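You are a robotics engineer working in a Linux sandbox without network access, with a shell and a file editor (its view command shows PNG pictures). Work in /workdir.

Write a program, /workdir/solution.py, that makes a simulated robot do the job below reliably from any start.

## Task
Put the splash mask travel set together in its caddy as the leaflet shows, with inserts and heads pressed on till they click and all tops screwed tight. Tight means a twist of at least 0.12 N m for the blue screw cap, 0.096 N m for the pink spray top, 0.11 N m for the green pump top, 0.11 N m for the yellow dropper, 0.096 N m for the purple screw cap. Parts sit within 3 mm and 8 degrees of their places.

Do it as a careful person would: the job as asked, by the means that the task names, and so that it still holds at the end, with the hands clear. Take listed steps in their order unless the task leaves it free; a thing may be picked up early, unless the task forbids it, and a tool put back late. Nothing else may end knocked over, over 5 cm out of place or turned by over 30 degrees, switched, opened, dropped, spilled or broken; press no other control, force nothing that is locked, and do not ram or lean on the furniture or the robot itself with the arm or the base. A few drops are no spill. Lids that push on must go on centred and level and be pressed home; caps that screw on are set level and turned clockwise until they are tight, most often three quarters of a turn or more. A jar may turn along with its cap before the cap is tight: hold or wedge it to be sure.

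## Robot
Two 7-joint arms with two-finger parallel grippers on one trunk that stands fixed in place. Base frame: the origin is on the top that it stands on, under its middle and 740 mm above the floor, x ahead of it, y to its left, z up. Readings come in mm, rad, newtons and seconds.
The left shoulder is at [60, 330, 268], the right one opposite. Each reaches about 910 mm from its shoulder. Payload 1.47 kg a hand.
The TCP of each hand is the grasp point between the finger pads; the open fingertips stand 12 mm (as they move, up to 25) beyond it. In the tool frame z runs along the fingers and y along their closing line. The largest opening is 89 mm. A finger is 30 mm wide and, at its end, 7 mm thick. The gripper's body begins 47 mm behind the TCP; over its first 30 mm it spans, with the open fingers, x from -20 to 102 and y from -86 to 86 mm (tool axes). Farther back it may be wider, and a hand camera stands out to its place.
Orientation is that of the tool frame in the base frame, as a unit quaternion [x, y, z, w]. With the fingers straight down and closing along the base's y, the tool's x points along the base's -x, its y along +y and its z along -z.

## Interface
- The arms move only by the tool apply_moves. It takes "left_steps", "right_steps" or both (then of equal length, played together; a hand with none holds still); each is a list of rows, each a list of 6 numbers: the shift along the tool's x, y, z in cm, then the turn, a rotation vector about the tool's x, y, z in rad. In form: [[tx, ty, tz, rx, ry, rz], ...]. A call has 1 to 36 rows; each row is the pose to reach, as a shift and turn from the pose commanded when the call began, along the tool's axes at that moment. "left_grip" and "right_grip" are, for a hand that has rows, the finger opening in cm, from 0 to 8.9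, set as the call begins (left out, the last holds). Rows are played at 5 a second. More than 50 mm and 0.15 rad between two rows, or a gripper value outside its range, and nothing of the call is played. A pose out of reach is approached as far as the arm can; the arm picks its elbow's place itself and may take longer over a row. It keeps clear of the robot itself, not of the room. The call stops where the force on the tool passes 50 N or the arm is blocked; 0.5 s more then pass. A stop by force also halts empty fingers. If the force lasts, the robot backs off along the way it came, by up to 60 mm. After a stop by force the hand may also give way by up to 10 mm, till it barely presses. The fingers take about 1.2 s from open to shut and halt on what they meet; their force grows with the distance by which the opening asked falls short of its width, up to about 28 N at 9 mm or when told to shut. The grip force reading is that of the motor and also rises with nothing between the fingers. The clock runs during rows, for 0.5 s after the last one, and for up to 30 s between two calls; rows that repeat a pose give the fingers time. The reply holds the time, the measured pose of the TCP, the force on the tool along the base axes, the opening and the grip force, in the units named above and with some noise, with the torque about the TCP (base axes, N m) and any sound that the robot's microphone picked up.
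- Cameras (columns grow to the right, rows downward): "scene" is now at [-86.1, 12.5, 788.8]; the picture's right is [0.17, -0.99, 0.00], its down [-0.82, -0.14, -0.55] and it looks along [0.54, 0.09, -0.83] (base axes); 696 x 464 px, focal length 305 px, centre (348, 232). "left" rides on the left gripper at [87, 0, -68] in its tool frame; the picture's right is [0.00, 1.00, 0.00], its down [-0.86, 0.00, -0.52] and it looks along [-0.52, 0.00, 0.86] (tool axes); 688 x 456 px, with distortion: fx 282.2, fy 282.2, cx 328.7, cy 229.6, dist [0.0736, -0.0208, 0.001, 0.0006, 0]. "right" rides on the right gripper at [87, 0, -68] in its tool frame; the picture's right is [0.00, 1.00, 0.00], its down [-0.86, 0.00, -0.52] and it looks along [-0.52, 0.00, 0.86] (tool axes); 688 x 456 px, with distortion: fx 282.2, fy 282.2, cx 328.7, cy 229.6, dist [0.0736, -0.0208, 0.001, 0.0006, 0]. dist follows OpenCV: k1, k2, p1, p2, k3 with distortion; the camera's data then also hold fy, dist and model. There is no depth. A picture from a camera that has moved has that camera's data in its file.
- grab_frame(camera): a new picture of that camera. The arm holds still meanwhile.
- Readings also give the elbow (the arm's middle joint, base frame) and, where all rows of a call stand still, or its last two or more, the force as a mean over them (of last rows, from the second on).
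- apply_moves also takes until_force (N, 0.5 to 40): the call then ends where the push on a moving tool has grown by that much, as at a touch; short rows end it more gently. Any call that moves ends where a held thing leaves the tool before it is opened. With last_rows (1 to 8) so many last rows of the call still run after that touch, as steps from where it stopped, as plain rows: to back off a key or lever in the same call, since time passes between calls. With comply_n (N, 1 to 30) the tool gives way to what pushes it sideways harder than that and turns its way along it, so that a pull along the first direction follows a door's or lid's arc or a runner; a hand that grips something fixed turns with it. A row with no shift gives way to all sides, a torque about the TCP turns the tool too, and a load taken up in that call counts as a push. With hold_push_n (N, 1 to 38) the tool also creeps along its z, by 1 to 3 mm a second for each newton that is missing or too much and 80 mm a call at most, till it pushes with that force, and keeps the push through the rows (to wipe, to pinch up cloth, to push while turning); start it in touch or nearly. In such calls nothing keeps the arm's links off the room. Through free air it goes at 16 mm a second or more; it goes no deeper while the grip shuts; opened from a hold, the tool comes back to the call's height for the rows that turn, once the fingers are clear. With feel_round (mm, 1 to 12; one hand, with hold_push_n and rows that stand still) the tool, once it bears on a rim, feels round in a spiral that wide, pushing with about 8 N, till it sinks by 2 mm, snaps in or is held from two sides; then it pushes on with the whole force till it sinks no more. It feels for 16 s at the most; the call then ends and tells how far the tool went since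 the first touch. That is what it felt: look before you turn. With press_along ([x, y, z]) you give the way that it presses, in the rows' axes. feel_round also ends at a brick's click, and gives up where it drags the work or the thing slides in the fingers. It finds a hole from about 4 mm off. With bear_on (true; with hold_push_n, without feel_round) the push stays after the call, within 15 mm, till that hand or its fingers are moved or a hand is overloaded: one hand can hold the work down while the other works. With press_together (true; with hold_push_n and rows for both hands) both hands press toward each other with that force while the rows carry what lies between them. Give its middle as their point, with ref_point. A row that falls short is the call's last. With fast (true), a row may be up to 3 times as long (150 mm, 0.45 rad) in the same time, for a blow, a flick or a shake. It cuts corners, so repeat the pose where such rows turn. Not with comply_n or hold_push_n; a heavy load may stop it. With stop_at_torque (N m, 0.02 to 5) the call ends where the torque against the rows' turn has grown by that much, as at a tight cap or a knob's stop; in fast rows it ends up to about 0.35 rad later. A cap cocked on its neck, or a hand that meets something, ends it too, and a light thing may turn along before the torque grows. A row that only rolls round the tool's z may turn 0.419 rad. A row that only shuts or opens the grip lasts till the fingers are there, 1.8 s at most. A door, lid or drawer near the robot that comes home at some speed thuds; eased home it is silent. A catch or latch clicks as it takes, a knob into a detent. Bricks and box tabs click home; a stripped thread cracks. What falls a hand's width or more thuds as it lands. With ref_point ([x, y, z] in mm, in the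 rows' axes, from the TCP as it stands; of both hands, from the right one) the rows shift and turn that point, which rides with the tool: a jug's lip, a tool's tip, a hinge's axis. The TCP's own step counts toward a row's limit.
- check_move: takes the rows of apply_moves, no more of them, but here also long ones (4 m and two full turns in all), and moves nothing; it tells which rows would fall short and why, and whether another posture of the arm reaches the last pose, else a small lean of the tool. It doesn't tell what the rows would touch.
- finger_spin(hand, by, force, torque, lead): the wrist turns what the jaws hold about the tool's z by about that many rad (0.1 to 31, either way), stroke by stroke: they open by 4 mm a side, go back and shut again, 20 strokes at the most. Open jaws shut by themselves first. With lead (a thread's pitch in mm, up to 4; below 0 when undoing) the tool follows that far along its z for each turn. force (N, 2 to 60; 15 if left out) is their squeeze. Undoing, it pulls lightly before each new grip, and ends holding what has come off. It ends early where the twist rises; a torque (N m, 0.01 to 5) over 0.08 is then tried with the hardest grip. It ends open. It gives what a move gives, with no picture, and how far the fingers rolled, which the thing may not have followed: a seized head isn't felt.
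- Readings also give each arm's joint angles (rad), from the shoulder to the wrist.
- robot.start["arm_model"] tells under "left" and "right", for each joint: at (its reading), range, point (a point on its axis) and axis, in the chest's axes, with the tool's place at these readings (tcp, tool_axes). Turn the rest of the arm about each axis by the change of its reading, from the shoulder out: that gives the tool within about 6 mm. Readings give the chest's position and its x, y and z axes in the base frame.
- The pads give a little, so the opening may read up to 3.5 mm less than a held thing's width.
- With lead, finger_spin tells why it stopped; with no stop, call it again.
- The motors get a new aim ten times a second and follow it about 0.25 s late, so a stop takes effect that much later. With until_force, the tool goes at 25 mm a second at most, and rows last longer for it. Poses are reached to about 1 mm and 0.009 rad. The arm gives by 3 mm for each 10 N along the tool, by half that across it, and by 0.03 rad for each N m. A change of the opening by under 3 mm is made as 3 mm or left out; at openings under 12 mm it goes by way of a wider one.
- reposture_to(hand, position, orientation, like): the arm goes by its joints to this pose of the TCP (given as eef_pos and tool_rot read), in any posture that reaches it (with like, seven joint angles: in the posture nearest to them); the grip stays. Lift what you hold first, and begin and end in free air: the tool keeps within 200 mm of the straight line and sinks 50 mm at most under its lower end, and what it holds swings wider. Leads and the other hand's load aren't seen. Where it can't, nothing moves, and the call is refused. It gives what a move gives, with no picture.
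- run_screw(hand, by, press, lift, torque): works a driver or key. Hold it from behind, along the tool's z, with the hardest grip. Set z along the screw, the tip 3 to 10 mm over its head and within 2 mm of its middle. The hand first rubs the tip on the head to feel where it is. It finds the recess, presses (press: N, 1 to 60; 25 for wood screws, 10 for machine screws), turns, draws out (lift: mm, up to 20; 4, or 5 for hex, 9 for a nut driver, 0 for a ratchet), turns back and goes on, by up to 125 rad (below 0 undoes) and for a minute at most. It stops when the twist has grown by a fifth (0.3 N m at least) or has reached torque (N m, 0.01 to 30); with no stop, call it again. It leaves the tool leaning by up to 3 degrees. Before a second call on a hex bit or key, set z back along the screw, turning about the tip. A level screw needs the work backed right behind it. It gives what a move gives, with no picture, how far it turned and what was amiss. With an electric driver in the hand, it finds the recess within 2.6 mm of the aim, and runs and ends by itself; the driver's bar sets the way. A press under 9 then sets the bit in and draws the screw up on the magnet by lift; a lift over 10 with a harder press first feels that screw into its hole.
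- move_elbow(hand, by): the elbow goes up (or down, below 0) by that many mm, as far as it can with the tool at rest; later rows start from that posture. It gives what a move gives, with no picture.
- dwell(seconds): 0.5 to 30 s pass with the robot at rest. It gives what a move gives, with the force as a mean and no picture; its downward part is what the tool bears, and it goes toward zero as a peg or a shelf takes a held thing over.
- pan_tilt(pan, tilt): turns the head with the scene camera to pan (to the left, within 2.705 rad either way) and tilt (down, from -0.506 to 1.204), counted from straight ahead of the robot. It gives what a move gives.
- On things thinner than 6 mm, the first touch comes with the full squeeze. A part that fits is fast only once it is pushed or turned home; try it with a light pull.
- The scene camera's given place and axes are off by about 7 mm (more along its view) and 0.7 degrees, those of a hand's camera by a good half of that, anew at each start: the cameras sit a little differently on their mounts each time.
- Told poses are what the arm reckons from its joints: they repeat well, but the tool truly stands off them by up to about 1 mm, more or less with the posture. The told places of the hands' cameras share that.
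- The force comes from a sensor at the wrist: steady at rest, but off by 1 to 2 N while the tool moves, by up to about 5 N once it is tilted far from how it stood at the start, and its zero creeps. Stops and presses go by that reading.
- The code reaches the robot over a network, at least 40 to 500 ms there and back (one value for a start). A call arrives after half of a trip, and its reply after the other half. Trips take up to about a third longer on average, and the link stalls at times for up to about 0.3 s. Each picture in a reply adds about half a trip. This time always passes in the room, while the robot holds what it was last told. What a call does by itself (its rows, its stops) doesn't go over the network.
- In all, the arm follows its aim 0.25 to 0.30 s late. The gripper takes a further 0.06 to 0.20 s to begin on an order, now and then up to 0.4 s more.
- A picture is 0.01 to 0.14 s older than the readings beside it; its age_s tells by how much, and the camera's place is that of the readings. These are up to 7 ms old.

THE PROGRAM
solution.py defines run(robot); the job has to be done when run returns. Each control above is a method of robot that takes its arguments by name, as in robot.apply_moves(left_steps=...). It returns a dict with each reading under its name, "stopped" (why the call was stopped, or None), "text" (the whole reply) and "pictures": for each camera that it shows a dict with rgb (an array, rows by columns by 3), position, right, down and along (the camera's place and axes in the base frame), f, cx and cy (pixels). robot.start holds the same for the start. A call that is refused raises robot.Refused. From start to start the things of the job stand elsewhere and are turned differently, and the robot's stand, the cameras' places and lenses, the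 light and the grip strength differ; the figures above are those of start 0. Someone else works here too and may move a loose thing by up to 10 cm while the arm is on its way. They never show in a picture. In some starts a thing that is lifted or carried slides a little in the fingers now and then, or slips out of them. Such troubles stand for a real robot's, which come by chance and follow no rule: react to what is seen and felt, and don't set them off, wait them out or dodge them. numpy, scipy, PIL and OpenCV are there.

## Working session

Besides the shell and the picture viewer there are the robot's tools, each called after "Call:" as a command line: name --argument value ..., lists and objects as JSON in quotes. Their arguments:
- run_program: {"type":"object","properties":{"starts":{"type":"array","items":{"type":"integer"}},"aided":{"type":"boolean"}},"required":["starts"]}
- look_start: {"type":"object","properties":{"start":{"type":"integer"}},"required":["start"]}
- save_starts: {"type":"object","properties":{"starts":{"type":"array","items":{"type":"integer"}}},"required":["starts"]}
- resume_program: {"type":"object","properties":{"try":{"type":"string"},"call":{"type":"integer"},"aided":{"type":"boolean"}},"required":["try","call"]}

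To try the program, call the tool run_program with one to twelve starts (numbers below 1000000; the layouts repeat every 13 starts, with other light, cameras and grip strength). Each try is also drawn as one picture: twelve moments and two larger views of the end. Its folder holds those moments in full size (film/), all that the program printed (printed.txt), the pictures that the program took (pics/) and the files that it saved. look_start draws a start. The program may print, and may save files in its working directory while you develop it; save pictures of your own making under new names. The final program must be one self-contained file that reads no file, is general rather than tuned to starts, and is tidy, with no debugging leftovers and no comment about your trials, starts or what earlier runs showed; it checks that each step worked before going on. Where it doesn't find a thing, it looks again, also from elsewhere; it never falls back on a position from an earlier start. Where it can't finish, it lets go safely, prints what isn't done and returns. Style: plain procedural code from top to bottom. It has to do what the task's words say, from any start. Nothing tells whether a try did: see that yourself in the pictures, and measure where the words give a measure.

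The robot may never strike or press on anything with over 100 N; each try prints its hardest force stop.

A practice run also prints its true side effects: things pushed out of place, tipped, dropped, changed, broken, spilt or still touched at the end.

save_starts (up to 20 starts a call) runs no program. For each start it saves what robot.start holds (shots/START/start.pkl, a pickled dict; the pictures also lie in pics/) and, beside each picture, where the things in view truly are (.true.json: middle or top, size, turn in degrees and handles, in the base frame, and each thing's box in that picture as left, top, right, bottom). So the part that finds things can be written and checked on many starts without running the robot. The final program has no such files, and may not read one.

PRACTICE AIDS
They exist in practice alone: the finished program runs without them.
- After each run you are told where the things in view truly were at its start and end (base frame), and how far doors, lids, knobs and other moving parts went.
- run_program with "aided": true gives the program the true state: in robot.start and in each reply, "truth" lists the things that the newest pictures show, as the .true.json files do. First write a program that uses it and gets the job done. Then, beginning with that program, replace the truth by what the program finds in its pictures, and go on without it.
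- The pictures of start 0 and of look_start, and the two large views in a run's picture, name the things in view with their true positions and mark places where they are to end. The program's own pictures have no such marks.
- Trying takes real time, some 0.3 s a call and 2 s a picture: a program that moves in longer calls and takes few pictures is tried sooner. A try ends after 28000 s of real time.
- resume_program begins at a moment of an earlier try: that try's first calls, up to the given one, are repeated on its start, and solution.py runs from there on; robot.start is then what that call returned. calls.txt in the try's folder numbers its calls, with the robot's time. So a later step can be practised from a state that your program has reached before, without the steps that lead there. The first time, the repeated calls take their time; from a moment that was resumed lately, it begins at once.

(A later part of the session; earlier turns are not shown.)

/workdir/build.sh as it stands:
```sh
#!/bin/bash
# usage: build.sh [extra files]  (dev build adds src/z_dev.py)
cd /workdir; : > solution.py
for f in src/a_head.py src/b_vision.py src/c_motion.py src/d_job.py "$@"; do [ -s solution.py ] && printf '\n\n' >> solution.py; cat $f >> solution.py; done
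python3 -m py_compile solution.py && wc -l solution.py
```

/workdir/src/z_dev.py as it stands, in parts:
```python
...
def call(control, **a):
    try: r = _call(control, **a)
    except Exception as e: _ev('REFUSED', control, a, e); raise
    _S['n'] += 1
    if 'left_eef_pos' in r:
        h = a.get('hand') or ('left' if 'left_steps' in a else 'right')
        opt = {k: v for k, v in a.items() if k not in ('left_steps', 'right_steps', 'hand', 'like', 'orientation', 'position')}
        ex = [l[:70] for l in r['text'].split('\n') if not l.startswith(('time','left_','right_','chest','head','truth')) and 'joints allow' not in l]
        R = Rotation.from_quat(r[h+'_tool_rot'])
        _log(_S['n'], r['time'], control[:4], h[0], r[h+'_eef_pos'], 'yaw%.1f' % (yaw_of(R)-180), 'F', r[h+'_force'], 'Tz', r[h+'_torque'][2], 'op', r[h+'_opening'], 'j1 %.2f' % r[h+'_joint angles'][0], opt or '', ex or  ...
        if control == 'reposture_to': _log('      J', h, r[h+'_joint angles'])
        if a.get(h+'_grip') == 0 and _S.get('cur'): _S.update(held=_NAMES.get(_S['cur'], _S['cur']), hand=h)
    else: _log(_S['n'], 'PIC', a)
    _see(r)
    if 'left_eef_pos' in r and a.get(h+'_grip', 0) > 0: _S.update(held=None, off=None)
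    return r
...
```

Call:
run_program --starts '[1,2,4]' --aided true

```text
start 1: the program ran to its end; ended at 759 s after 463 calls; force stops 0; side effects: none; picture: runs/011_start1/film.png
truly, at the start (base frame, mm): blue travel bottle middle [503.0, -250.0, 54.0], turned 90.0 degrees; pink travel bottle middle [383.0, -380.0, 51.0], turned 90.0 degrees; green travel bottle middle [503.0, -320.0, 51.0], turned 90.0 degrees; yellow travel bottle middle [383.0, -240.0, 41.0], turned 90.0 degrees; purple travel bottle middle [383.0, -310.0, 41.0], turned 90.0 degrees; small funnel middle [341.0, 282.0, 69.0], turned 90.0 degrees; cream spatula middle [407.0, 282.0, 84.0], turned 90.0 degrees; blue flow reducer middle [405.0, 122.0, 64.0], turned 90.0 degrees; yellow dropper wiper middle [405.0, 174.0, 64.0], turned 90.0 degrees; purple ball insert middle [405.0, 226.0, 67.0], turned 90.0 degrees; blue screw cap middle [508.0, 110.0, 22.0], turned 90.0 degrees; pink spray top middle [341.0, 122.0, 60.0], turned 90.0 degrees; green pump top middle [341.0, 174.0, 58.0], turned 90.0 degrees; yellow dropper middle [341.0, 226.0, 73.0], turned 90.0 degrees; purple screw cap middle [508.0, 170.0, 25.0], turned 90.0 degrees; pink spray hood middle [508.0, 230.0, 21.0], turned 90.0 degrees
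truly, at the end (base frame, mm): blue travel bottle middle [412.0, -135.0, 62.0], turned 88.0 degrees; pink travel bottle middle [412.0, -74.0, 59.0], turned 90.0 degrees; green travel bottle middle [412.0, -12.0, 59.0], turned 89.0 degrees; yellow travel bottle middle [473.0, -135.0, 49.0], turned 88.0 degrees; purple travel bottle middle [474.0, -73.0, 49.0], turned 88.0 degrees; small funnel middle [341.0, 282.0, 69.0], turned 90.0 degrees; cream spatula middle [403.0, 282.0, 84.0], turned 90.0 degrees; blue screw cap middle [412.0, -135.0, 108.0], turned 11.0 degrees; pink spray top middle [412.0, -74.0, 84.0], turned 20.0 degrees; green pump top middle [412.0, -12.0, 82.0], turned 83.0 degrees; yellow dropper middle [473.0, -135.0, 78.0], turned 80.0 degrees; purple screw cap middle [474.0, -73.0, 85.0], turned 18.0 degrees; pink spray hood middle [412.0, -74.0, 120.0], turned 90.0 degrees; white pump head middle [419.0, -12.0, 123.0], turned 88.0 degrees; travel caddy middle [443.0, -60.0, 24.0], turned 90.0 degrees; travel set board middle [433.0, -60.0, 32.0], turned 90.0 degrees
Not done: spatula, funnel

start 2: the program ran to its end; ended at 720 s after 469 calls; force stops 0; side effects: none; picture: runs/011_start2/film.png
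truly, at the start (base frame, mm): blue travel bottle middle [503.0, -150.0, 54.0], turned 90.0 degrees; pink travel bottle middle [383.0, -280.0, 51.0], turned 90.0 degrees; green travel bottle middle [503.0, -220.0, 51.0], turned 90.0 degrees; yellow travel bottle middle [383.0, -140.0, 41.0], turned 90.0 degrees; purple travel bottle middle [383.0, -210.0, 41.0], turned 90.0 degrees; small funnel middle [341.0, 382.0, 69.0], turned 90.0 degrees; cream spatula middle [407.0, 382.0, 84.0], turned 90.0 degrees; blue flow reducer middle [405.0, 222.0, 64.0], turned 90.0 degrees; yellow dropper wiper middle [405.0, 274.0, 64.0], turned 90.0 degrees; purple ball insert middle [405.0, 326.0, 67.0], turned 90.0 degrees; blue screw cap middle [508.0, 210.0, 22.0], turned 90.0 degrees; pink spray top middle [341.0, 222.0, 60.0], turned 90.0 degrees; green pump top middle [341.0, 274.0, 58.0], turned 90.0 degrees; yellow dropper middle [341.0, 326.0, 73.0], turned 90.0 degrees; purple screw cap middle [508.0, 270.0, 25.0], turned 90.0 degrees; pink spray hood middle [508.0, 330.0, 21.0], turned 90.0 degrees
truly, at the end (base frame, mm): blue travel bottle middle [412.0, -35.0, 62.0], turned 88.0 degrees; pink travel bottle middle [412.0, 28.0, 59.0], turned 90.0 degrees; green travel bottle middle [411.0, 90.0, 59.0], turned 90.0 degrees; yellow travel bottle middle [474.0, -35.0, 49.0], turned 89.0 degrees; purple travel bottle middle [474.0, 27.0, 49.0], turned 88.0 degrees; small funnel middle [474.0, 89.0, 45.0], turned 90.0 degrees; cream spatula middle [443.0, 128.0, 60.0], turned 0.0 degrees; blue screw cap middle [412.0, -35.0, 108.0], turned 22.0 degrees; pink spray top middle [412.0, 28.0, 84.0], turned 27.0 degrees; green pump top middle [411.0, 90.0, 82.0],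 turned 91.0 degrees; yellow dropper middle [474.0, -35.0, 78.0], turned 83.0 degrees; purple screw cap middle [474.0, 27.0, 85.0], turned 40.0 degrees; pink spray hood middle [412.0, 28.0, 120.0], turned 90.0 degrees; white pump head middle [418.0, 90.0, 123.0], turned 98.0 degrees; travel set board middle [433.0, 40.0, 32.0], turned 90.0 degrees; travel caddy middle [443.0, 40.0, 24.0], turned 90.0 degrees
The travel set is put together.

start 4: the program ran to its end; ended at 704 s after 479 calls; force stops 0; side effects: none; picture: runs/011_start4/film.png
truly, at the start (base frame, mm): blue travel bottle middle [503.0, -150.0, 54.0], turned 90.0 degrees; pink travel bottle middle [383.0, -280.0, 51.0], turned 90.0 degrees; green travel bottle middle [503.0, -220.0, 51.0], turned 90.0 degrees; yellow travel bottle middle [383.0, -140.0, 41.0], turned 90.0 degrees; purple travel bottle middle [383.0, -210.0, 41.0], turned 90.0 degrees; small funnel middle [341.0, 382.0, 69.0], turned 90.0 degrees; cream spatula middle [407.0, 382.0, 84.0], turned 90.0 degrees; blue flow reducer middle [405.0, 222.0, 64.0], turned 90.0 degrees; yellow dropper wiper middle [405.0, 274.0, 64.0], turned 90.0 degrees; purple ball insert middle [405.0, 326.0, 67.0], turned 90.0 degrees; blue screw cap middle [508.0, 210.0, 22.0], turned 90.0 degrees; pink spray top middle [341.0, 222.0, 60.0], turned 90.0 degrees; green pump top middle [341.0, 274.0, 58.0], turned 90.0 degrees; yellow dropper middle [341.0, 326.0, 73.0], turned 90.0 degrees; purple screw cap middle [508.0, 270.0, 25.0], turned 90.0 degrees; pink spray hood middle [508.0, 330.0, 21.0], turned 90.0 degrees
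truly, at the end (base frame, mm): blue travel bottle middle [412.0, -35.0, 62.0], turned 89.0 degrees; pink travel bottle middle [412.0, 27.0, 59.0], turned 89.0 degrees; green travel bottle middle [412.0, 89.0, 59.0], turned 89.0 degrees; yellow travel bottle middle [474.0, -35.0, 49.0], turned 88.0 degrees; purple travel bottle middle [474.0, 27.0, 49.0], turned 88.0 degrees; small funnel middle [474.0, 89.0, 45.0], turned 90.0 degrees; cream spatula middle [443.0, 131.0, 60.0], turned 0.0 degrees; blue screw cap middle [412.0, -35.0, 108.0], turned 19.0 degrees; pink spray top middle [412.0, 27.0, 84.0], turned 25.0 degrees; green pump top middle [412.0, 89.0, 82.0], turned 92.0 degrees; yellow dropper middle [474.0, -35.0, 78.0], turned 84.0 degrees; purple screw cap middle [474.0, 27.0, 85.0], turned 97.0 degrees; pink spray hood middle [412.0, 27.0, 120.0], turned 90.0 degrees; white pump head middle [419.0, 90.0, 123.0], turned 93.0 degrees; travel set board middle [433.0, 40.0, 32.0], turned 90.0 degrees; travel caddy middle [443.0, 40.0, 24.0], turned 90.0 degrees
The travel set is put together.
```

```bash
cd /workdir; for s in 1 2 4; do echo S$s; grep -E "^EV|fit_caddy|find_caddy" runs/011_start$s/log.txt | cut -c1-200; done; grep -E "> search" runs/011_start1/log.txt | cut -c1-120
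```

```text
S1
  > find_caddy (array([443., -59.,   0.]), np.float32(0.91622317)) cpu1.0
  > fit_caddy ((array([442.94, -62.11,  -0.11]), np.float64(0.9679266895761741)), array([ 1.51, -0.8 ,  4.19,  0.2 ,  0.26,  0.06,  0.03,  0.14])) cpu0.2
  > fit_caddy ((array([441.71, -60.41,  -0.06]), np.float64(0.965452847805789)), array([ 2.55, -2.03, -9.58, -0.44,  0.31, -0.03, -0.  ,  0.  ])) cpu0.3
EV SLID 174 269.7 yellow dropper wiper (array([-0.7 , -1.25, 26.  ]), 5) -> [-0.35 -1.66 26.29] tilt 2 at [ 475. -137.   82.] op 20.5
EV SLID 176 272.1 yellow dropper wiper (array([-0.35, -1.66, 26.29]), 2) -> [ 0.05 -0.6  24.4 ] tilt 0 at [ 474. -136.   82.] op 28.4
EV SLID 195 297.8 blue flow reducer (array([ 0.14, -0.75, 25.7 ]), 6) -> [ 0.25 -1.3  25.  ] tilt 2 at [ 413. -138.  108.] op 23.0
EV SLID 197 300.2 blue flow reducer (array([ 0.25, -1.3 , 25.  ]), 2) -> [ 0.41 -1.42 23.01] tilt 0 at [ 412. -135.  108.] op 31.3
EV SLID 211 320.9 green pump top (array([-2.21, -0.38, 33.59]), 0) -> [-0.91  0.61 35.1 ] tilt 0 at [413. -14. 183.] op 29.9
EV SLID 228 357.8 green pump top (array([ 1.48,  0.15, 34.91]), 0) -> [-0.45  0.15 35.  ] tilt 2 at [412. -13.  83.] op 29.9
EV SLID 246 385.9 pink spray top (array([-0.5 , -0.64, 31.5 ]), 1) -> [ 1.42  0.45 32.19] tilt 0 at [412. -74. 186.] op 28.1
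EV SLID 255 399.6 pink spray top (array([ 1.42,  0.45, 32.19]), 0) -> [-1.09 -0.62 32.2 ] tilt 1 at [412. -74.  87.] op 28.1
EV SLID 256 403.0 pink spray top (array([-1.09, -0.62, 32.2 ]), 1) -> [ 0.56  0.48 31.9 ] tilt 0 at [412. -74.  86.] op 28.1
EV SLID 264 419.6 pink spray top (array([ 1.9 ,  0.13, 31.5 ]), 0) -> [-0.31  0.58 31.  ] tilt 1 at [412. -74.  85.] op 28.1
EV SLID 281 443.5 purple screw cap (array([-0.67, -0.95, 22.51]), 0) -> [ 1.45  0.24 23.3 ] tilt 1 at [474. -74. 162.] op 26.6
EV SLID 286 453.0 purple screw cap (array([ 1.45,  0.24, 23.3 ]), 1) -> [-0.44 -0.79 23.3 ] tilt 0 at [475. -74.  88.] op 26.6
EV SLID 287 456.5 purple screw cap (array([-0.44, -0.79, 23.3 ]), 0) -> [-0.08  1.42 22.9 ] tilt 0 at [475. -74.  87.] op 26.6
EV SLID 293 470.5 purple screw cap (array([ 1.23,  0.3 , 22.5 ]), 0) -> [-0.85 -0.3  22.21] tilt 0 at [474. -74.  86.] op 26.6
EV MOVED 322 531.7 yellow dropper wiper [474.0, -137.0, 82.0] -> [ 472. -135.   82.] yaw 89.0 tilt 1 L [470.8, -133.9, 107.7] R [400.9, -398.9, 279.7]
EV SLID 324 536.2 yellow dropper (array([-1.74,  0.12, 26.1 ]), 0) -> [-2.29 -0.71 25.73] tilt 4 at [ 470. -133.   82.] op 28.8
EV SLID 326 541.4 yellow dropper (array([-2.29, -0.71, 25.73]), 4) -> [-2.12 -0.27 26.92] tilt 0 at [ 473. -135.   79.] op 36.7
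EV SLID 330 552.3 yellow dropper (array([ 1.52,  0.39, 26.2 ]), 0) -> [ 0.19 -1.25 25.59] tilt 1 at [ 475. -136.   79.] op 28.8
EV SLID 332 556.0 yellow dropper (array([ 0.19, -1.25, 25.59]), 1) -> [-0.37  0.54 26.1 ] tilt 0 at [ 474. -136.   78.] op 28.8
EV SLID 350 581.2 blue screw cap (array([-0.74, -0.8 , 21.3 ]), 0) -> [ 1.18  0.28 21.2 ] tilt 0 at [ 412. -136.  158.] op 32.0
EV SLID 358 597.7 blue screw cap (array([ 1.18,  0.28, 21.2 ]), 0) -> [-1.16 -0.32 21.91] tilt 0 at [ 412. -136.  111.] op 32.0
EV SLID 359 601.1 blue screw cap (array([-1.16, -0.32, 21.91]), 0) -> [ 0.31  1.26 21.5 ] tilt 1 at [ 413. -136.  110.] op 32.0
EV SLID 371 623.1 blue screw cap (array([ 1.43,  0.07, 21.3 ]), 0) -> [-1.28  1.3  21.71] tilt 0 at [ 412. -135.  108.] op 40.0
EV SLID 440 723.6 cream spatula (array([-0.39,  0.58, 45.1 ]), 0) -> [ -1.28   3.22 151.3 ] tilt 4 at [403. 282.  84.] op 0.0
EV SLID 441 726.6 cream spatula (array([ -1.28,   3.22, 151.3 ]), 4) -> [ -41.93 -253.43  151.96] tilt 4 at [403. 282.  84.] op 0.0
EV SLID 442 729.1 cream spatula (array([ -41.93, -253.43,  151.96]), 4) -> [86.65 -3.58 92.29] tilt 4 at [403. 282.  84.] op 0.0
S2
  > find_caddy (array([443.,  46.,   0.]), np.float32(0.8882022)) cpu1.0
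  > fit_caddy ((array([442.62,  40.4 ,  -0.1 ]), np.float64(0.9646511627906976)), array([ 3.5 , -2.02, -3.53,  0.13,  0.16,  0.06,  0.23,  0.04])) cpu0.3
  > fit_caddy ((array([443.94,  38.73,  -0.08]), np.float64(0.9700115340253749)), array([2.73, 0.46, 3.73, 0.27, 0.38, 0.14, 0.03, 0.  ])) cpu0.2
EV SLID 51 91.7 green travel bottle (array([-0.79, -0.33, 31.59]), 0) -> [-1.07 -0.13 34.  ] tilt 0 at [412.  89. 182.] op 34.0
EV SLID 109 171.4 purple travel bottle (array([-0.5 , -0.03, 21.6 ]), 0) -> [-0.4 -0.5 23.7] tilt 1 at [474.  27.  87.] op 34.0
EV MOVED 119 187.4 yellow travel bottle [383.0, -140.0, 41.0] -> [ 330. -106.   41.] yaw 91.0 tilt 0 L [400.5, 400.1, 279.7] R [383.3, -140.1, 107.4]
EV MOVED 121 189.0 yellow travel bottle [328.0, -105.0, 41.0] -> [ 321. -100.   41.] yaw 90.0 tilt 0 L [400.6, 400.1, 279.7] R [382.6, -140.8, 166.4]
EV SLID 171 257.9 purple ball insert (array([-0.33, -0.87, 22.3 ]), 4) -> [-0.66  0.03 22.4 ] tilt 1 at [473.  27.  85.] op 18.2
EV SLID 186 275.3 yellow dropper wiper (array([-0.5 , -0.14, 26.4 ]), 0) -> [ 1.05 -1.3  25.19] tilt 1 at [474. -35. 151.] op 20.1
EV SLID 190 280.4 yellow dropper wiper (array([ 1.05, -1.3 , 25.19]), 1) -> [-0.44 -0.11 26.3 ] tilt 1 at [473. -35.  83.] op 20.1
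EV SLID 237 350.4 green pump top (array([ 0.12,  0.28, 34.8 ]), 0) -> [-0.33 -0.46 33.1 ] tilt 0 at [412.  89.  84.] op 38.0
EV MOVED 398 616.9 green pump top [414.0, 88.0, 82.0] -> [412.  90.  82.] yaw 91.0 tilt 1 L [411.6, 89.6, 144.7] R [399.8, -400.1, 280.1]
EV SLID 447 689.6 cream spatula (array([ 0.23, -0.02, 44.8 ]), 0) -> [-0.01  1.29 44.6 ] tilt 3 at [443. 130.  60.] op 11.9
EV SLID 461 707.0 small funnel (array([-0.2,  0.2, 37.9]), 0) -> [ 0.62 -1.5  38.6 ] tilt 1 at [474.  89. 176.] op 38.0
EV SLID 463 709.7 small funnel (array([ 0.62, -1.5 , 38.6 ]), 1) -> [ 0.1  0.3 38.1] tilt 0 at [473.  89.  74.] op 38.0
S4
  > find_caddy (array([449.,  43.,   0.]), np.float32(0.7895431)) cpu1.0
  > fit_caddy ((array([444.58,  40.41,  -0.06]), np.float64(0.9765784114052953)), array([ 5.55,  3.68,  4.23, -0.09,  0.19, -0.46, -0.07, -0.02])) cpu0.3
  > fit_caddy ((array([442.86,  39.  ,   0.08]), np.float64(0.9600886917960089)), array([-3.41, -2.21, -0.92, -0.3 , -0.33,  0.19,  0.  , -0.07])) cpu0.2
EV SLID 155 214.3 purple ball insert (array([-1.51, -0.31, 22.39]), 6) -> [-2.4   0.16 22.  ] tilt 2 at [475.  25.  85.] op 18.0
EV SLID 176 237.8 yellow dropper wiper (array([-1.15, -0.15, 25.4 ]), 4) -> [-1.1  0.  25.2] tilt 0 at [476. -36.  83.] op 20.1
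EV SLID 177 239.4 yellow dropper wiper (array([-1.1,  0. , 25.2]), 0) -> [-2.2  0.  23.6] tilt 1 at [475. -36.  82.] op 20.1
EV SLID 199 265.0 blue flow reducer (array([-0.35,  0.25, 26.6 ]), 1) -> [-1.35  0.35 23.9 ] tilt 2 at [415. -37. 108.] op 23.1
EV MOVED 258 351.1 pink travel bottle [413.0, 26.0, 59.0] -> [413.  26.  66.] yaw 90.0 tilt 0 L [413.3, 26.8, 127.6] R [400.9, -399.7, 279.8]
EV MOVED 259 368.7 pink travel bottle [413.0, 26.0, 66.0] -> [412.  27.  59.] yaw 91.0 tilt 0 L [411.6, 27.6, 119.5] R [400.9, -399.7, 279.9]
EV MOVED 299 448.5 purple ball insert [476.0, 30.0, 86.0] -> [475.  27.  85.] yaw 55.0 tilt 0 L [475.0, 31.6, 125.0] R [400.9, -399.7, 279.8]
EV SLID 299 448.5 purple screw cap (array([-2.13, -0.23, 21.69]), 0) -> [-0.55 -4.5  36.01] tilt 0 at [475.  27.  89.] op 35.2
EV SLID 375 573.1 blue screw cap (array([-1.21,  0.45, 19.59]), 0) -> [-0.   -0.74 18.2 ] tilt 0 at [413. -35. 110.] op 40.0
EV SLID 456 676.2 cream spatula (array([-1.39, -0.73, 43.9 ]), 1) -> [-1.53  2.47 44.49] tilt 3 at [443. 129.  60.] op 12.1
  > search ('green', 34, np.float64(0.67), array([ 501.5, -320. ,    8. ]), array([0., 0., 0.])) cpu0.4
  > search ('pink', 34, np.float64(0.36), array([ 383. , -378.5,    8. ]), array([0., 0., 0.])) cpu0.5
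  > search ('blue', 34, np.float64(0.6), array([ 501.5, -251. ,    8. ]), array([0., 0., 0.])) cpu0.6
  > search ('purple', 34, np.float64(0.57), array([ 381.5, -311. ,    8. ]), array([0., 0., 0.])) cpu0.4
  > search ('yellow', 34, np.float64(0.56), array([ 381.5, -240.5,    8. ]), array([0., 0., 0.])) cpu0.4
  > search ('purple', 18, np.float64(0.71), array([405.5, 224.5,  64. ]), array([0., 0., 0.])) cpu0.2
  > search ('yellow', 20, np.float64(0.89), array([405.5, 172. ,  64. ]), array([0., 0., 0.])) cpu0.2
  > search ('blue', 23.2, np.float64(0.66), array([405.5, 121. ,  64. ]), array([0., 0., 0.])) cpu0.2
  > search ('green', 30, np.float64(0.81), array([341., 172.,  64.]), array([0., 0., 0.])) cpu0.2
  > search ('pink', 28, np.float64(0.87), array([341. , 119.5,  64. ]), array([0., 0., 0.])) cpu0.2
  > search ('purple', 26.7, np.float64(0.73), array([507.5, 167.5,   8. ]), array([0., 0., 0.])) cpu0.2
  > search ('yellow', 28.8, np.float64(0.62), array([344. , 224.5,  64. ]), array([0., 0., 0.])) cpu0.2
  > search ('blue', 32, np.float64(0.65), array([507.5, 107.5,   8. ]), array([0., 0., 0.])) cpu0.2
  > search ('white', 18, np.float64(0.63), array([509., 289.,   8.]), array([0., 0., 0.])) cpu1.1
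  > search ('pink', 22.8, np.float64(0.8), array([507.5, 229. ,   8. ]), array([0., 0., 0.])) cpu0.2
  > search ('copper', 4, np.float64(0.44), array([408.5, 280. ,  44. ]), array([ 0.,  0., 90.])) cpu0.6
  > search ('steel', 38, np.float64(0.61), array([341., 280.,  44.]), array([0., 0., 0.])) cpu0.4
```

```bash
cd /workdir; sed -n '/===== white/,/===== pink hood/p' runs/011_start2/log.txt | cut -c1-190 | grep -v "  J "; sed -n '/===== spatula/,/===== funnel/p' runs/011_start2/log.txt | cut -c1-190| grep -v "  J "
```

```text
===== white pump head
  > choose_yaws [180.  179.9] cpu0.0
380 595.7 repo l [420.4, 389.4, 170.7] yaw-179.8 F [-0.2, -0.4, -0.1] Tz 0.0 op 39.9 j1 0.69  ['stops so far: 1']
381 597.1 appl l [420.7, 389.6, 170.9] yaw-179.8 F [-0.4, -0.2, 0.1] Tz 0.0 op 54.1 j1 0.69 {'left_grip': 5.4} ['stops so far: 1']
382 PIC {'camera': 'left'}
  > match 0.66 [507.5 389.5   8. ] [0. 0. 0.]
  > refine (array([508.07, 390.15,   8.  ]), array([ 0.  ,  0.  , -4.47]), 'true', '') cpu0.0
  > choose_yaws [175.53 179.9 ] cpu0.0
383 599.0 appl l [508.3, 389.5, 171.4] yaw-184.8 F [-0.1, 0.0, 0.0] Tz 0.0 op 54.1 j1 0.85  ['stops so far: 1']
384 600.4 appl l [507.1, 390.8, 58.2] yaw-184.2 F [-0.1, -0.3, 0.0] Tz 0.01 op 32.0 j1 0.72 {'left_grip': 3.2} ['stops so far: 1']
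385 PIC {'camera': 'left'}
  > match 0.43 [508.07 390.15   8.  ] [0. 0. 0.]
  > refine (array([508.11, 390.3 ,   8.  ]), array([ 0.  ,  0.  , -4.34]), 'true', '') cpu0.0
386 601.8 appl l [508.9, 389.6, 54.5] yaw-184.2 F [-0.3, -0.2, 0.0] Tz 0.0 op 32.0 j1 0.72  ['stops so far: 1']
387 603.0 appl l [508.1, 390.6, 41.6] yaw-184.4 F [-0.4, 0.0, -0.2] Tz 0.01 op 32.0 j1 0.68 {'until_force': 8} ['stops so far: 1']
388 604.0 appl l [508.1, 390.3, 38.4] yaw-184.4 F [-0.2, -0.2, 0.1] Tz 0.01 op 32.0 j1 0.68 {'until_force': 8} ['stops so far: 1']
389 605.8 appl l [507.8, 390.2, 38.2] yaw-184.4 F [-0.2, -0.3, -0.1] Tz 0.0 op 18.2 j1 0.68 {'left_grip': 0.0} ['stops so far: 1']
390 607.3 appl l [507.6, 390.6, 175.9] yaw-184.4 F [-0.5, 0.0, -0.4] Tz 0.0 op 18.2 j1 0.87  ['stops so far: 1']
  > pick ('white pump head', np.float64(179.89551771970366)) cpu0.3
391 609.2 repo l [411.0, 89.2, 175.8] yaw-180.2 F [-0.1, -0.1, -0.2] Tz 0.0 op 18.2 j1 0.92  ['stops so far: 1']
392 PIC {'camera': 'left'}
393 610.5 appl l [412.3, 90.0, 171.1] yaw-180.1 F [-0.2, -0.1, 0.1] Tz 0.0 op 18.2 j1 0.92  ['stops so far: 1']
394 611.6 appl l [411.7, 89.2, 162.0] yaw-180.1 F [-0.3, -0.4, -0.1] Tz 0.0 op 18.2 j1 0.92 {'until_force': 8} ['stops so far: 1']
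395 612.6 appl l [411.9, 88.9, 158.8] yaw-180.1 F [-0.3, -0.3, -0.1] Tz 0.01 op 18.2 j1 0.92 {'until_force': 8} ['stops so far: 1']
396 614.1 appl l [412.3, 88.8, 145.8] yaw-180.1 F [-1.0, -0.4, 5.0] Tz 0.0 op 18.2 j1 0.91 {'until_force': 7} ['stops so far: 1']
  > lower -0.3 cpu0.0
397 615.9 appl l [413.6, 88.0, 144.7] yaw-180.0 F [-2.9, 0.4, 14.3] Tz 0.05 op 17.5 j1 0.91 {'hold_push_n': 15} ['heard: snap', 'stops so far: 1']
398 616.9 appl l [411.6, 89.6, 144.7] yaw-180.1 F [0.4, -1.4, 0.4] Tz 0.02 op 17.5 j1 0.91  ['stops so far: 1']
EV MOVED 398 616.9 green pump top [414.0, 88.0, 82.0] -> [412.  90.  82.] yaw 91.0 tilt 1 L [411.6, 89.6, 144.7] R [399.8, -400.1, 280.1]
399 618.2 appl l [411.7, 89.6, 144.6] yaw-180.1 F [-0.2, -0.1, -0.2] Tz 0.0 op 26.1 j1 0.91 {'left_grip': 2.6} ['stops so far: 1']
400 619.2 appl l [411.3, 90.0, 171.4] yaw-180.1 F [-0.2, -0.1, -0.4] Tz 0.0 op 26.1 j1 0.90  ['stops so far: 1']
  > fit_part ('white pump head', True) cpu0.0
===== pink hood
===== spatula
  > choose_yaws [ 90.  179.9] cpu0.0
423 651.2 repo l [406.7, 470.4, 176.3] yaw-269.9 F [-0.2, -0.1, 0.0] Tz 0.0 op 31.4 j1 0.54  ['stops so far: 1']
424 652.3 appl l [406.6, 470.5, 176.1] yaw-269.9 F [-0.1, -0.5, 0.0] Tz 0.0 op 39.9 j1 0.54 {'left_grip': 4.0} ['stops so far: 1']
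425 PIC {'camera': 'left'}
  > match 0.54 [408.5 382.   44. ] [ 0.  0. 90.]
  > refine (array([408.86, 382.07,  44.  ]), array([-0.72, -0.19, 88.79]), 'true', ([407.0, 382.0, 84.0], 90.0, 2)) cpu0.0
  > choose_yaws [268.79 179.9 ] cpu0.0
426 657.4 repo l [409.1, 381.6, 176.1] yaw-91.3 F [-0.3, -0.2, -0.1] Tz 0.01 op 39.9 j1 0.67  ['stops so far: 1']
427 658.9 appl l [408.5, 382.2, 157.0] yaw-91.5 F [0.0, -0.5, -0.1] Tz 0.0 op 18.2 j1 0.67 {'left_grip': 1.8} ['stops so far: 1']
428 PIC {'camera': 'left'}
  > match 0.41 [407.36 376.07  44.  ] [ 0.  0. 90.]
  > pick ('spatula', None) cpu0.2
  > choose_yaws [ 90.  179.9] cpu0.0
429 660.3 appl l [408.5, 382.4, 176.5] yaw-91.5 F [-0.2, -0.2, -0.4] Tz 0.0 op 18.2 j1 0.65  ['stops so far: 1']
430 665.0 repo l [407.6, 462.8, 176.2] yaw-270.2 F [-0.4, -0.5, -0.1] Tz 0.01 op 18.2 j1 0.57  ['stops so far: 1']
431 666.3 appl l [407.5, 462.9, 176.2] yaw-270.0 F [-0.2, -0.5, -0.3] Tz 0.01 op 39.9 j1 0.57 {'left_grip': 4.0} ['stops so far: 1']
432 PIC {'camera': 'left'}
  > match 0.4 [408.86 382.07  44.  ] [ 0.  0. 90.]
  > refine (array([408.34, 382.4 ,  44.  ]), array([-0.01, -0.4 , 88.87]), 'true', ([407.0, 382.0, 84.0], 90.0, 2)) cpu0.0
  > choose_yaws [268.87 179.9 ] cpu0.0
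433 671.4 repo l [408.2, 382.0, 175.9] yaw-91.2 F [-0.2, -0.3, -0.3] Tz 0.01 op 39.9 j1 0.67  ['stops so far: 1']
434 672.3 appl l [408.0, 382.9, 156.8] yaw-91.3 F [-0.2, -0.3, -0.3] Tz 0.0 op 18.2 j1 0.67 {'left_grip': 1.8} ['stops so far: 1']
435 PIC {'camera': 'left'}
  > match 0.37 [408.34 380.9   44.  ] [-0.01 -0.4  88.87]
  > refine (array([404.51, 382.3 ,  44.  ]), array([ 1.97,  1.84, 84.57]), 'true', ([407.0, 382.0, 84.0], 90.0, 2)) cpu0.1
436 673.7 appl l [405.6, 381.4, 152.4] yaw-95.2 F [-0.2, -0.2, 0.0] Tz 0.01 op 18.2 j1 0.68  ['stops so far: 1']
437 675.2 appl l [405.0, 383.0, 132.7] yaw-95.2 F [0.1, -0.4, -0.1] Tz 0.01 op 18.2 j1 0.69 {'until_force': 8} ['stops so far: 1']
438 676.2 appl l [404.9, 381.9, 128.7] yaw-95.7 F [-0.2, -0.3, -0.1] Tz 0.01 op 18.2 j1 0.69 {'until_force': 8} ['stops so far: 1']
439 677.8 appl l [405.0, 381.9, 128.8] yaw-95.7 F [-0.1, -0.4, -0.1] Tz 0.01 op 4.0 j1 0.69 {'left_grip': 0.0} ['stops so far: 1']
   held cream spatula [ 0.23 -0.02 44.8 ] tilt 0 yaw 84.0
440 679.1 appl l [404.2, 381.4, 235.4] yaw-95.8 F [-0.3, -0.3, -0.1] Tz 0.01 op 4.0 j1 0.67  ['stops so far: 1']
  > pick ('spatula', np.float64(179.89551771970366)) cpu0.2
441 681.5 repo l [442.4, 130.8, 235.6] yaw-180.0 F [-0.3, -0.3, -0.3] Tz 0.01 op 4.0 j1 0.88  ['stops so far: 1']
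442 PIC {'camera': 'left'}
443 683.4 appl l [442.9, 131.5, 141.1] yaw-180.2 F [-0.1, -0.2, -0.3] Tz 0.0 op 4.0 j1 0.85  ['stops so far: 1']
444 684.5 appl l [442.9, 131.2, 133.7] yaw-179.9 F [-0.2, -0.2, -0.1] Tz 0.0 op 4.0 j1 0.85 {'until_force': 8} ['stops so far: 1']
445 685.5 appl l [443.2, 131.7, 128.7] yaw-180.3 F [-0.3, -0.2, -0.2] Tz 0.0 op 4.0 j1 0.85 {'until_force': 8} ['stops so far: 1']
446 688.0 appl l [443.1, 131.1, 104.6] yaw-179.9 F [-0.5, -0.3, 0.9] Tz 0.01 op 4.0 j1 0.84 {'until_force': 7} ['stops so far: 1', 'stopped in row 7 (left hand): the force on the tool change
  > lower -0.1 cpu0.0
447 689.6 appl l [443.1, 131.2, 104.6] yaw-179.9 F [-0.2, -0.4, 0.1] Tz 0.01 op 11.9 j1 0.84 {'left_grip': 1.2} ['stops so far: 1']
EV SLID 447 689.6 cream spatula (array([ 0.23, -0.02, 44.8 ]), 0) -> [-0.01  1.29 44.6 ] tilt 3 at [443. 130.  60.] op 11.9
448 690.8 appl l [442.4, 131.7, 176.4] yaw-179.9 F [-0.2, -0.2, -0.4] Tz 0.01 op 11.9 j1 0.84  ['stops so far: 1']
  > fit_part ('spatula', np.True_) cpu0.0
===== funnel
```

```bash
cd /workdir; sed -i "s/'joints allow' not in l\]/'joints allow' not in l and 'stops so far' not in l]/" src/z_dev.py; f(){ sed -n "/^$2 /,/^$3 /p" runs/011_start$1/log.txt | grep -v "  J " | sed "s/'stops so far: [0-9]*'//; s/appl //" | cut -c1-175; echo; }; grep -m1 "stops so far" runs/011_start2/log.txt | cut -c1-250; f 2 116 124; f 4 250 266; f 4 290 304
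```

```text
250 375.3 repo l [278.4, 205.7, 175.1] yaw-194.3 F [0.1, -0.5, 0.1] Tz 0.0 op 38.0 j1 0.13  ['the left upper arm leant on something, up to 30 N', 'stops so far: 1', 'stopped (left hand): the arm was blocked (upper arm on something outsi']
116 184.5 r [296.3, -141.7, 166.3] yaw-180.0 F [-0.1, -0.7, 0.5] Tz 0.0 op 70.0 j1 0.42 {'right_grip': 7.0} 
117 PIC {'camera': 'right'}
  > match 0.64 [ 383.  -141.5    8. ] [0. 0. 0.]
  > refine (array([ 383.5 , -140.83,    8.  ]), array([0.  , 0.  , 0.04]), 'true', ([383.0, -140.0, 41.0], 90.0, 0)) cpu0.0
  > choose_yaws [180.04 179.92] cpu0.0
118 186.2 r [383.5, -141.0, 167.4] yaw-180.0 F [-0.2, -0.5, 0.1] Tz 0.0 op 70.0 j1 0.33  
119 187.4 r [383.3, -140.1, 107.4] yaw-180.0 F [-0.1, -0.3, 0.2] Tz 0.0 op 47.9 j1 0.32 {'right_grip': 4.8} 
EV MOVED 119 187.4 yellow travel bottle [383.0, -140.0, 41.0] -> [ 330. -106.   41.] yaw 91.0 tilt 0 L [400.5, 400.1, 279.7] R [383.3, -140.1, 107.4]
120 PIC {'camera': 'right'}
  > match 0.06 [ 382.   -136.33    8.  ] [ 0.  0. 75.]
  > pick ('yellow bottle', None) cpu0.2
  > choose_yaws [180.04 179.92] cpu0.0
121 189.0 r [382.6, -140.8, 166.4] yaw-180.0 F [0.0, -0.5, 0.3] Tz -0.01 op 47.9 j1 0.32  
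EV MOVED 121 189.0 yellow travel bottle [328.0, -105.0, 41.0] -> [ 321. -100.   41.] yaw 90.0 tilt 0 L [400.6, 400.1, 279.7] R [382.6, -140.8, 166.4]
122 190.4 repo r [296.1, -141.1, 166.6] yaw-180.0 F [0.1, -0.5, 0.3] Tz 0.0 op 47.9 j1 0.41  
123 191.8 r [296.3, -141.1, 166.6] yaw-180.0 F [0.0, -0.7, 0.3] Tz 0.0 op 70.0 j1 0.41 {'right_grip': 7.0} 
124 PIC {'camera': 'right'}

250 PIC {'camera': 'left'}
251 342.4 l [413.3, 28.1, 194.2] yaw-71.7 F [1.0, 0.5, 0.6] Tz 0.01 op 28.1 j1 0.84  
252 343.3 l [413.1, 28.0, 186.5] yaw-71.2 F [0.7, 0.4, 0.3] Tz 0.01 op 28.1 j1 0.84 {'until_force': 8} 
253 344.1 l [413.7, 27.0, 182.0] yaw-71.7 F [0.6, 0.7, 0.3] Tz 0.02 op 28.1 j1 0.84 {'until_force': 8} 
254 346.5 l [413.6, 27.6, 139.4] yaw-71.7 F [1.1, 0.4, 0.2] Tz 0.01 op 28.1 j1 0.83 {'until_force': 8} 
255 347.3 l [413.9, 27.4, 133.8] yaw-71.7 F [0.7, 0.6, 0.5] Tz 0.01 op 28.1 j1 0.83 {'until_force': 8} 
256 348.6 l [414.1, 26.6, 128.8] yaw-71.3 F [0.1, 0.9, 1.2] Tz 0.01 op 28.1 j1 0.83 {'until_force': 7} ['stopped in row 4 (left hand): the force on the tool changed by as much
257 349.9 l [413.7, 26.6, 128.4] yaw-71.3 F [0.2, 0.6, 1.4] Tz 0.0 op 28.1 j1 0.83 {'until_force': 7} ['stopped in row 3 (left hand): the force on the tool changed by as much'
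258 351.1 l [413.3, 26.8, 127.6] yaw-71.8 F [-0.7, 0.9, 0.3] Tz 0.01 op 28.1 j1 0.83 {'until_force': 7} ['stopped in row 3 (left hand): the force on the tool changed by as muc
EV MOVED 258 351.1 pink travel bottle [413.0, 26.0, 59.0] -> [413.  26.  66.] yaw 90.0 tilt 0 L [413.3, 26.8, 127.6] R [400.9, -399.7, 279.8]
259 368.7 l [411.6, 27.6, 119.5] yaw-73.2 F [1.9, 0.7, 7.0] Tz 0.01 op 28.1 j1 0.82 {'hold_push_n': 14, 'feel_round': 3} ['the left tool went since the first touch: [-2.1, 1.2
EV MOVED 259 368.7 pink travel bottle [413.0, 26.0, 66.0] -> [412.  27.  59.] yaw 91.0 tilt 0 L [411.6, 27.6, 119.5] R [400.9, -399.7, 279.9]
260 369.5 l [410.0, 28.5, 119.7] yaw-72.3 F [3.9, -0.2, 0.6] Tz 0.0 op 28.1 j1 0.82  
  > lower -1.2 cpu0.1
261 373.2 l [409.4, 27.3, 118.6] yaw-221.3 F [1.2, 0.2, 5.2] Tz 0.02 op 28.1 j1 0.63 {'stop_at_torque': 0.08} 
262 376.4 l [409.7, 28.3, 117.4] yaw-9.9 F [2.1, 0.9, 5.2] Tz 0.03 op 28.1 j1 0.43 {'stop_at_torque': 0.08} 
263 378.1 l [409.7, 28.4, 117.5] yaw-10.0 F [0.6, 0.7, 0.4] Tz 0.0 op 36.0 j1 0.43 {'left_grip': 3.6} 
264 381.5 l [408.1, 28.5, 114.5] yaw-72.6 F [0.6, 0.6, 0.4] Tz 0.0 op 36.0 j1 0.72  
265 382.3 l [414.2, 27.4, 117.7] yaw-71.6 F [0.7, 0.2, 0.8] Tz 0.0 op 36.0 j1 0.71  
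266 383.6 l [413.3, 27.5, 117.7] yaw-71.6 F [0.7, 0.0, 1.0] Tz -0.01 op 28.1 j1 0.71 {'left_grip': 0.0} 

290 417.2 l [475.9, 27.5, 143.6] yaw-67.3 F [0.3, 0.6, 0.7] Tz 0.01 op 26.9 j1 0.89 {'until_force': 8} 
291 418.0 l [474.9, 27.1, 137.8] yaw-66.7 F [0.3, 0.4, 0.8] Tz 0.01 op 26.9 j1 0.90 {'until_force': 8} 
292 419.7 l [476.0, 27.1, 129.0] yaw-67.2 F [0.7, 0.4, 1.8] Tz 0.01 op 26.9 j1 0.89 {'until_force': 7} ['stopped in row 6 (left hand): the force on the tool changed by as much
293 421.0 l [476.5, 27.4, 128.9] yaw-67.2 F [0.5, 0.5, 2.3] Tz 0.01 op 26.9 j1 0.89 {'until_force': 7} ['stopped in row 3 (left hand): the force on the tool changed by as much
294 422.3 l [476.0, 27.5, 129.0] yaw-67.0 F [0.6, 0.3, 2.1] Tz 0.0 op 26.9 j1 0.89 {'until_force': 7} ['stopped in row 3 (left hand): the force on the tool changed by as much'
295 439.5 l [476.0, 28.9, 128.6] yaw-67.7 F [0.2, -1.4, 8.9] Tz 0.03 op 26.9 j1 0.87 {'hold_push_n': 14, 'feel_round': 3} ['the left tool went since the first touch: [-0.8, 2.
296 440.4 l [475.5, 30.8, 129.3] yaw-67.2 F [0.8, -0.4, 3.1] Tz 0.01 op 26.9 j1 0.87  
  > lower 17.4 cpu0.1
297 444.0 l [475.7, 31.6, 125.6] yaw-216.3 F [0.3, 0.0, 0.7] Tz 0.0 op 26.9 j1 0.56 {'stop_at_torque': 0.08} 
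298 447.3 l [475.1, 31.5, 125.1] yaw-5.3 F [0.4, 0.4, 0.9] Tz 0.01 op 26.9 j1 0.28 {'stop_at_torque': 0.08} 
299 448.5 l [475.0, 31.6, 125.0] yaw-5.2 F [0.5, 0.4, 0.8] Tz 0.0 op 35.2 j1 0.28 {'left_grip': 3.47} 
EV MOVED 299 448.5 purple ball insert [476.0, 30.0, 86.0] -> [475.  27.  85.] yaw 55.0 tilt 0 L [475.0, 31.6, 125.0] R [400.9, -399.7, 279.8]
EV SLID 299 448.5 purple screw cap (array([-2.13, -0.23, 21.69]), 0) -> [-0.55 -4.5  36.01] tilt 0 at [475.  27.  89.] op 35.2
300 451.9 l [475.2, 30.6, 124.4] yaw-66.7 F [0.9, 0.6, 0.7] Tz 0.0 op 35.2 j1 0.83  
301 452.8 l [476.0, 27.9, 125.3] yaw-67.4 F [0.9, 0.6, 0.9] Tz 0.01 op 35.2 j1 0.83  
302 454.0 l [476.0, 27.8, 125.5] yaw-67.4 F [0.8, 0.3, 1.1] Tz 0.01 op 26.9 j1 0.83 {'left_grip': 0.0} 
   held purple screw cap [ 0.07 -0.1  35.5 ] tilt 1 yaw -89.0
303 457.8 l [475.3, 26.7, 124.2] yaw-216.6 F [0.3, -1.4, 1.4] Tz 0.02 op 26.9 j1 0.56 {'stop_at_torque': 0.08} 
304 459.2 l [475.0, 27.8, 124.1] yaw-262.3 F [-0.9, -0.7, 1.9] Tz 0.01 op 26.9 j1 0.46 {'stop_at_torque': 0.08} 
```

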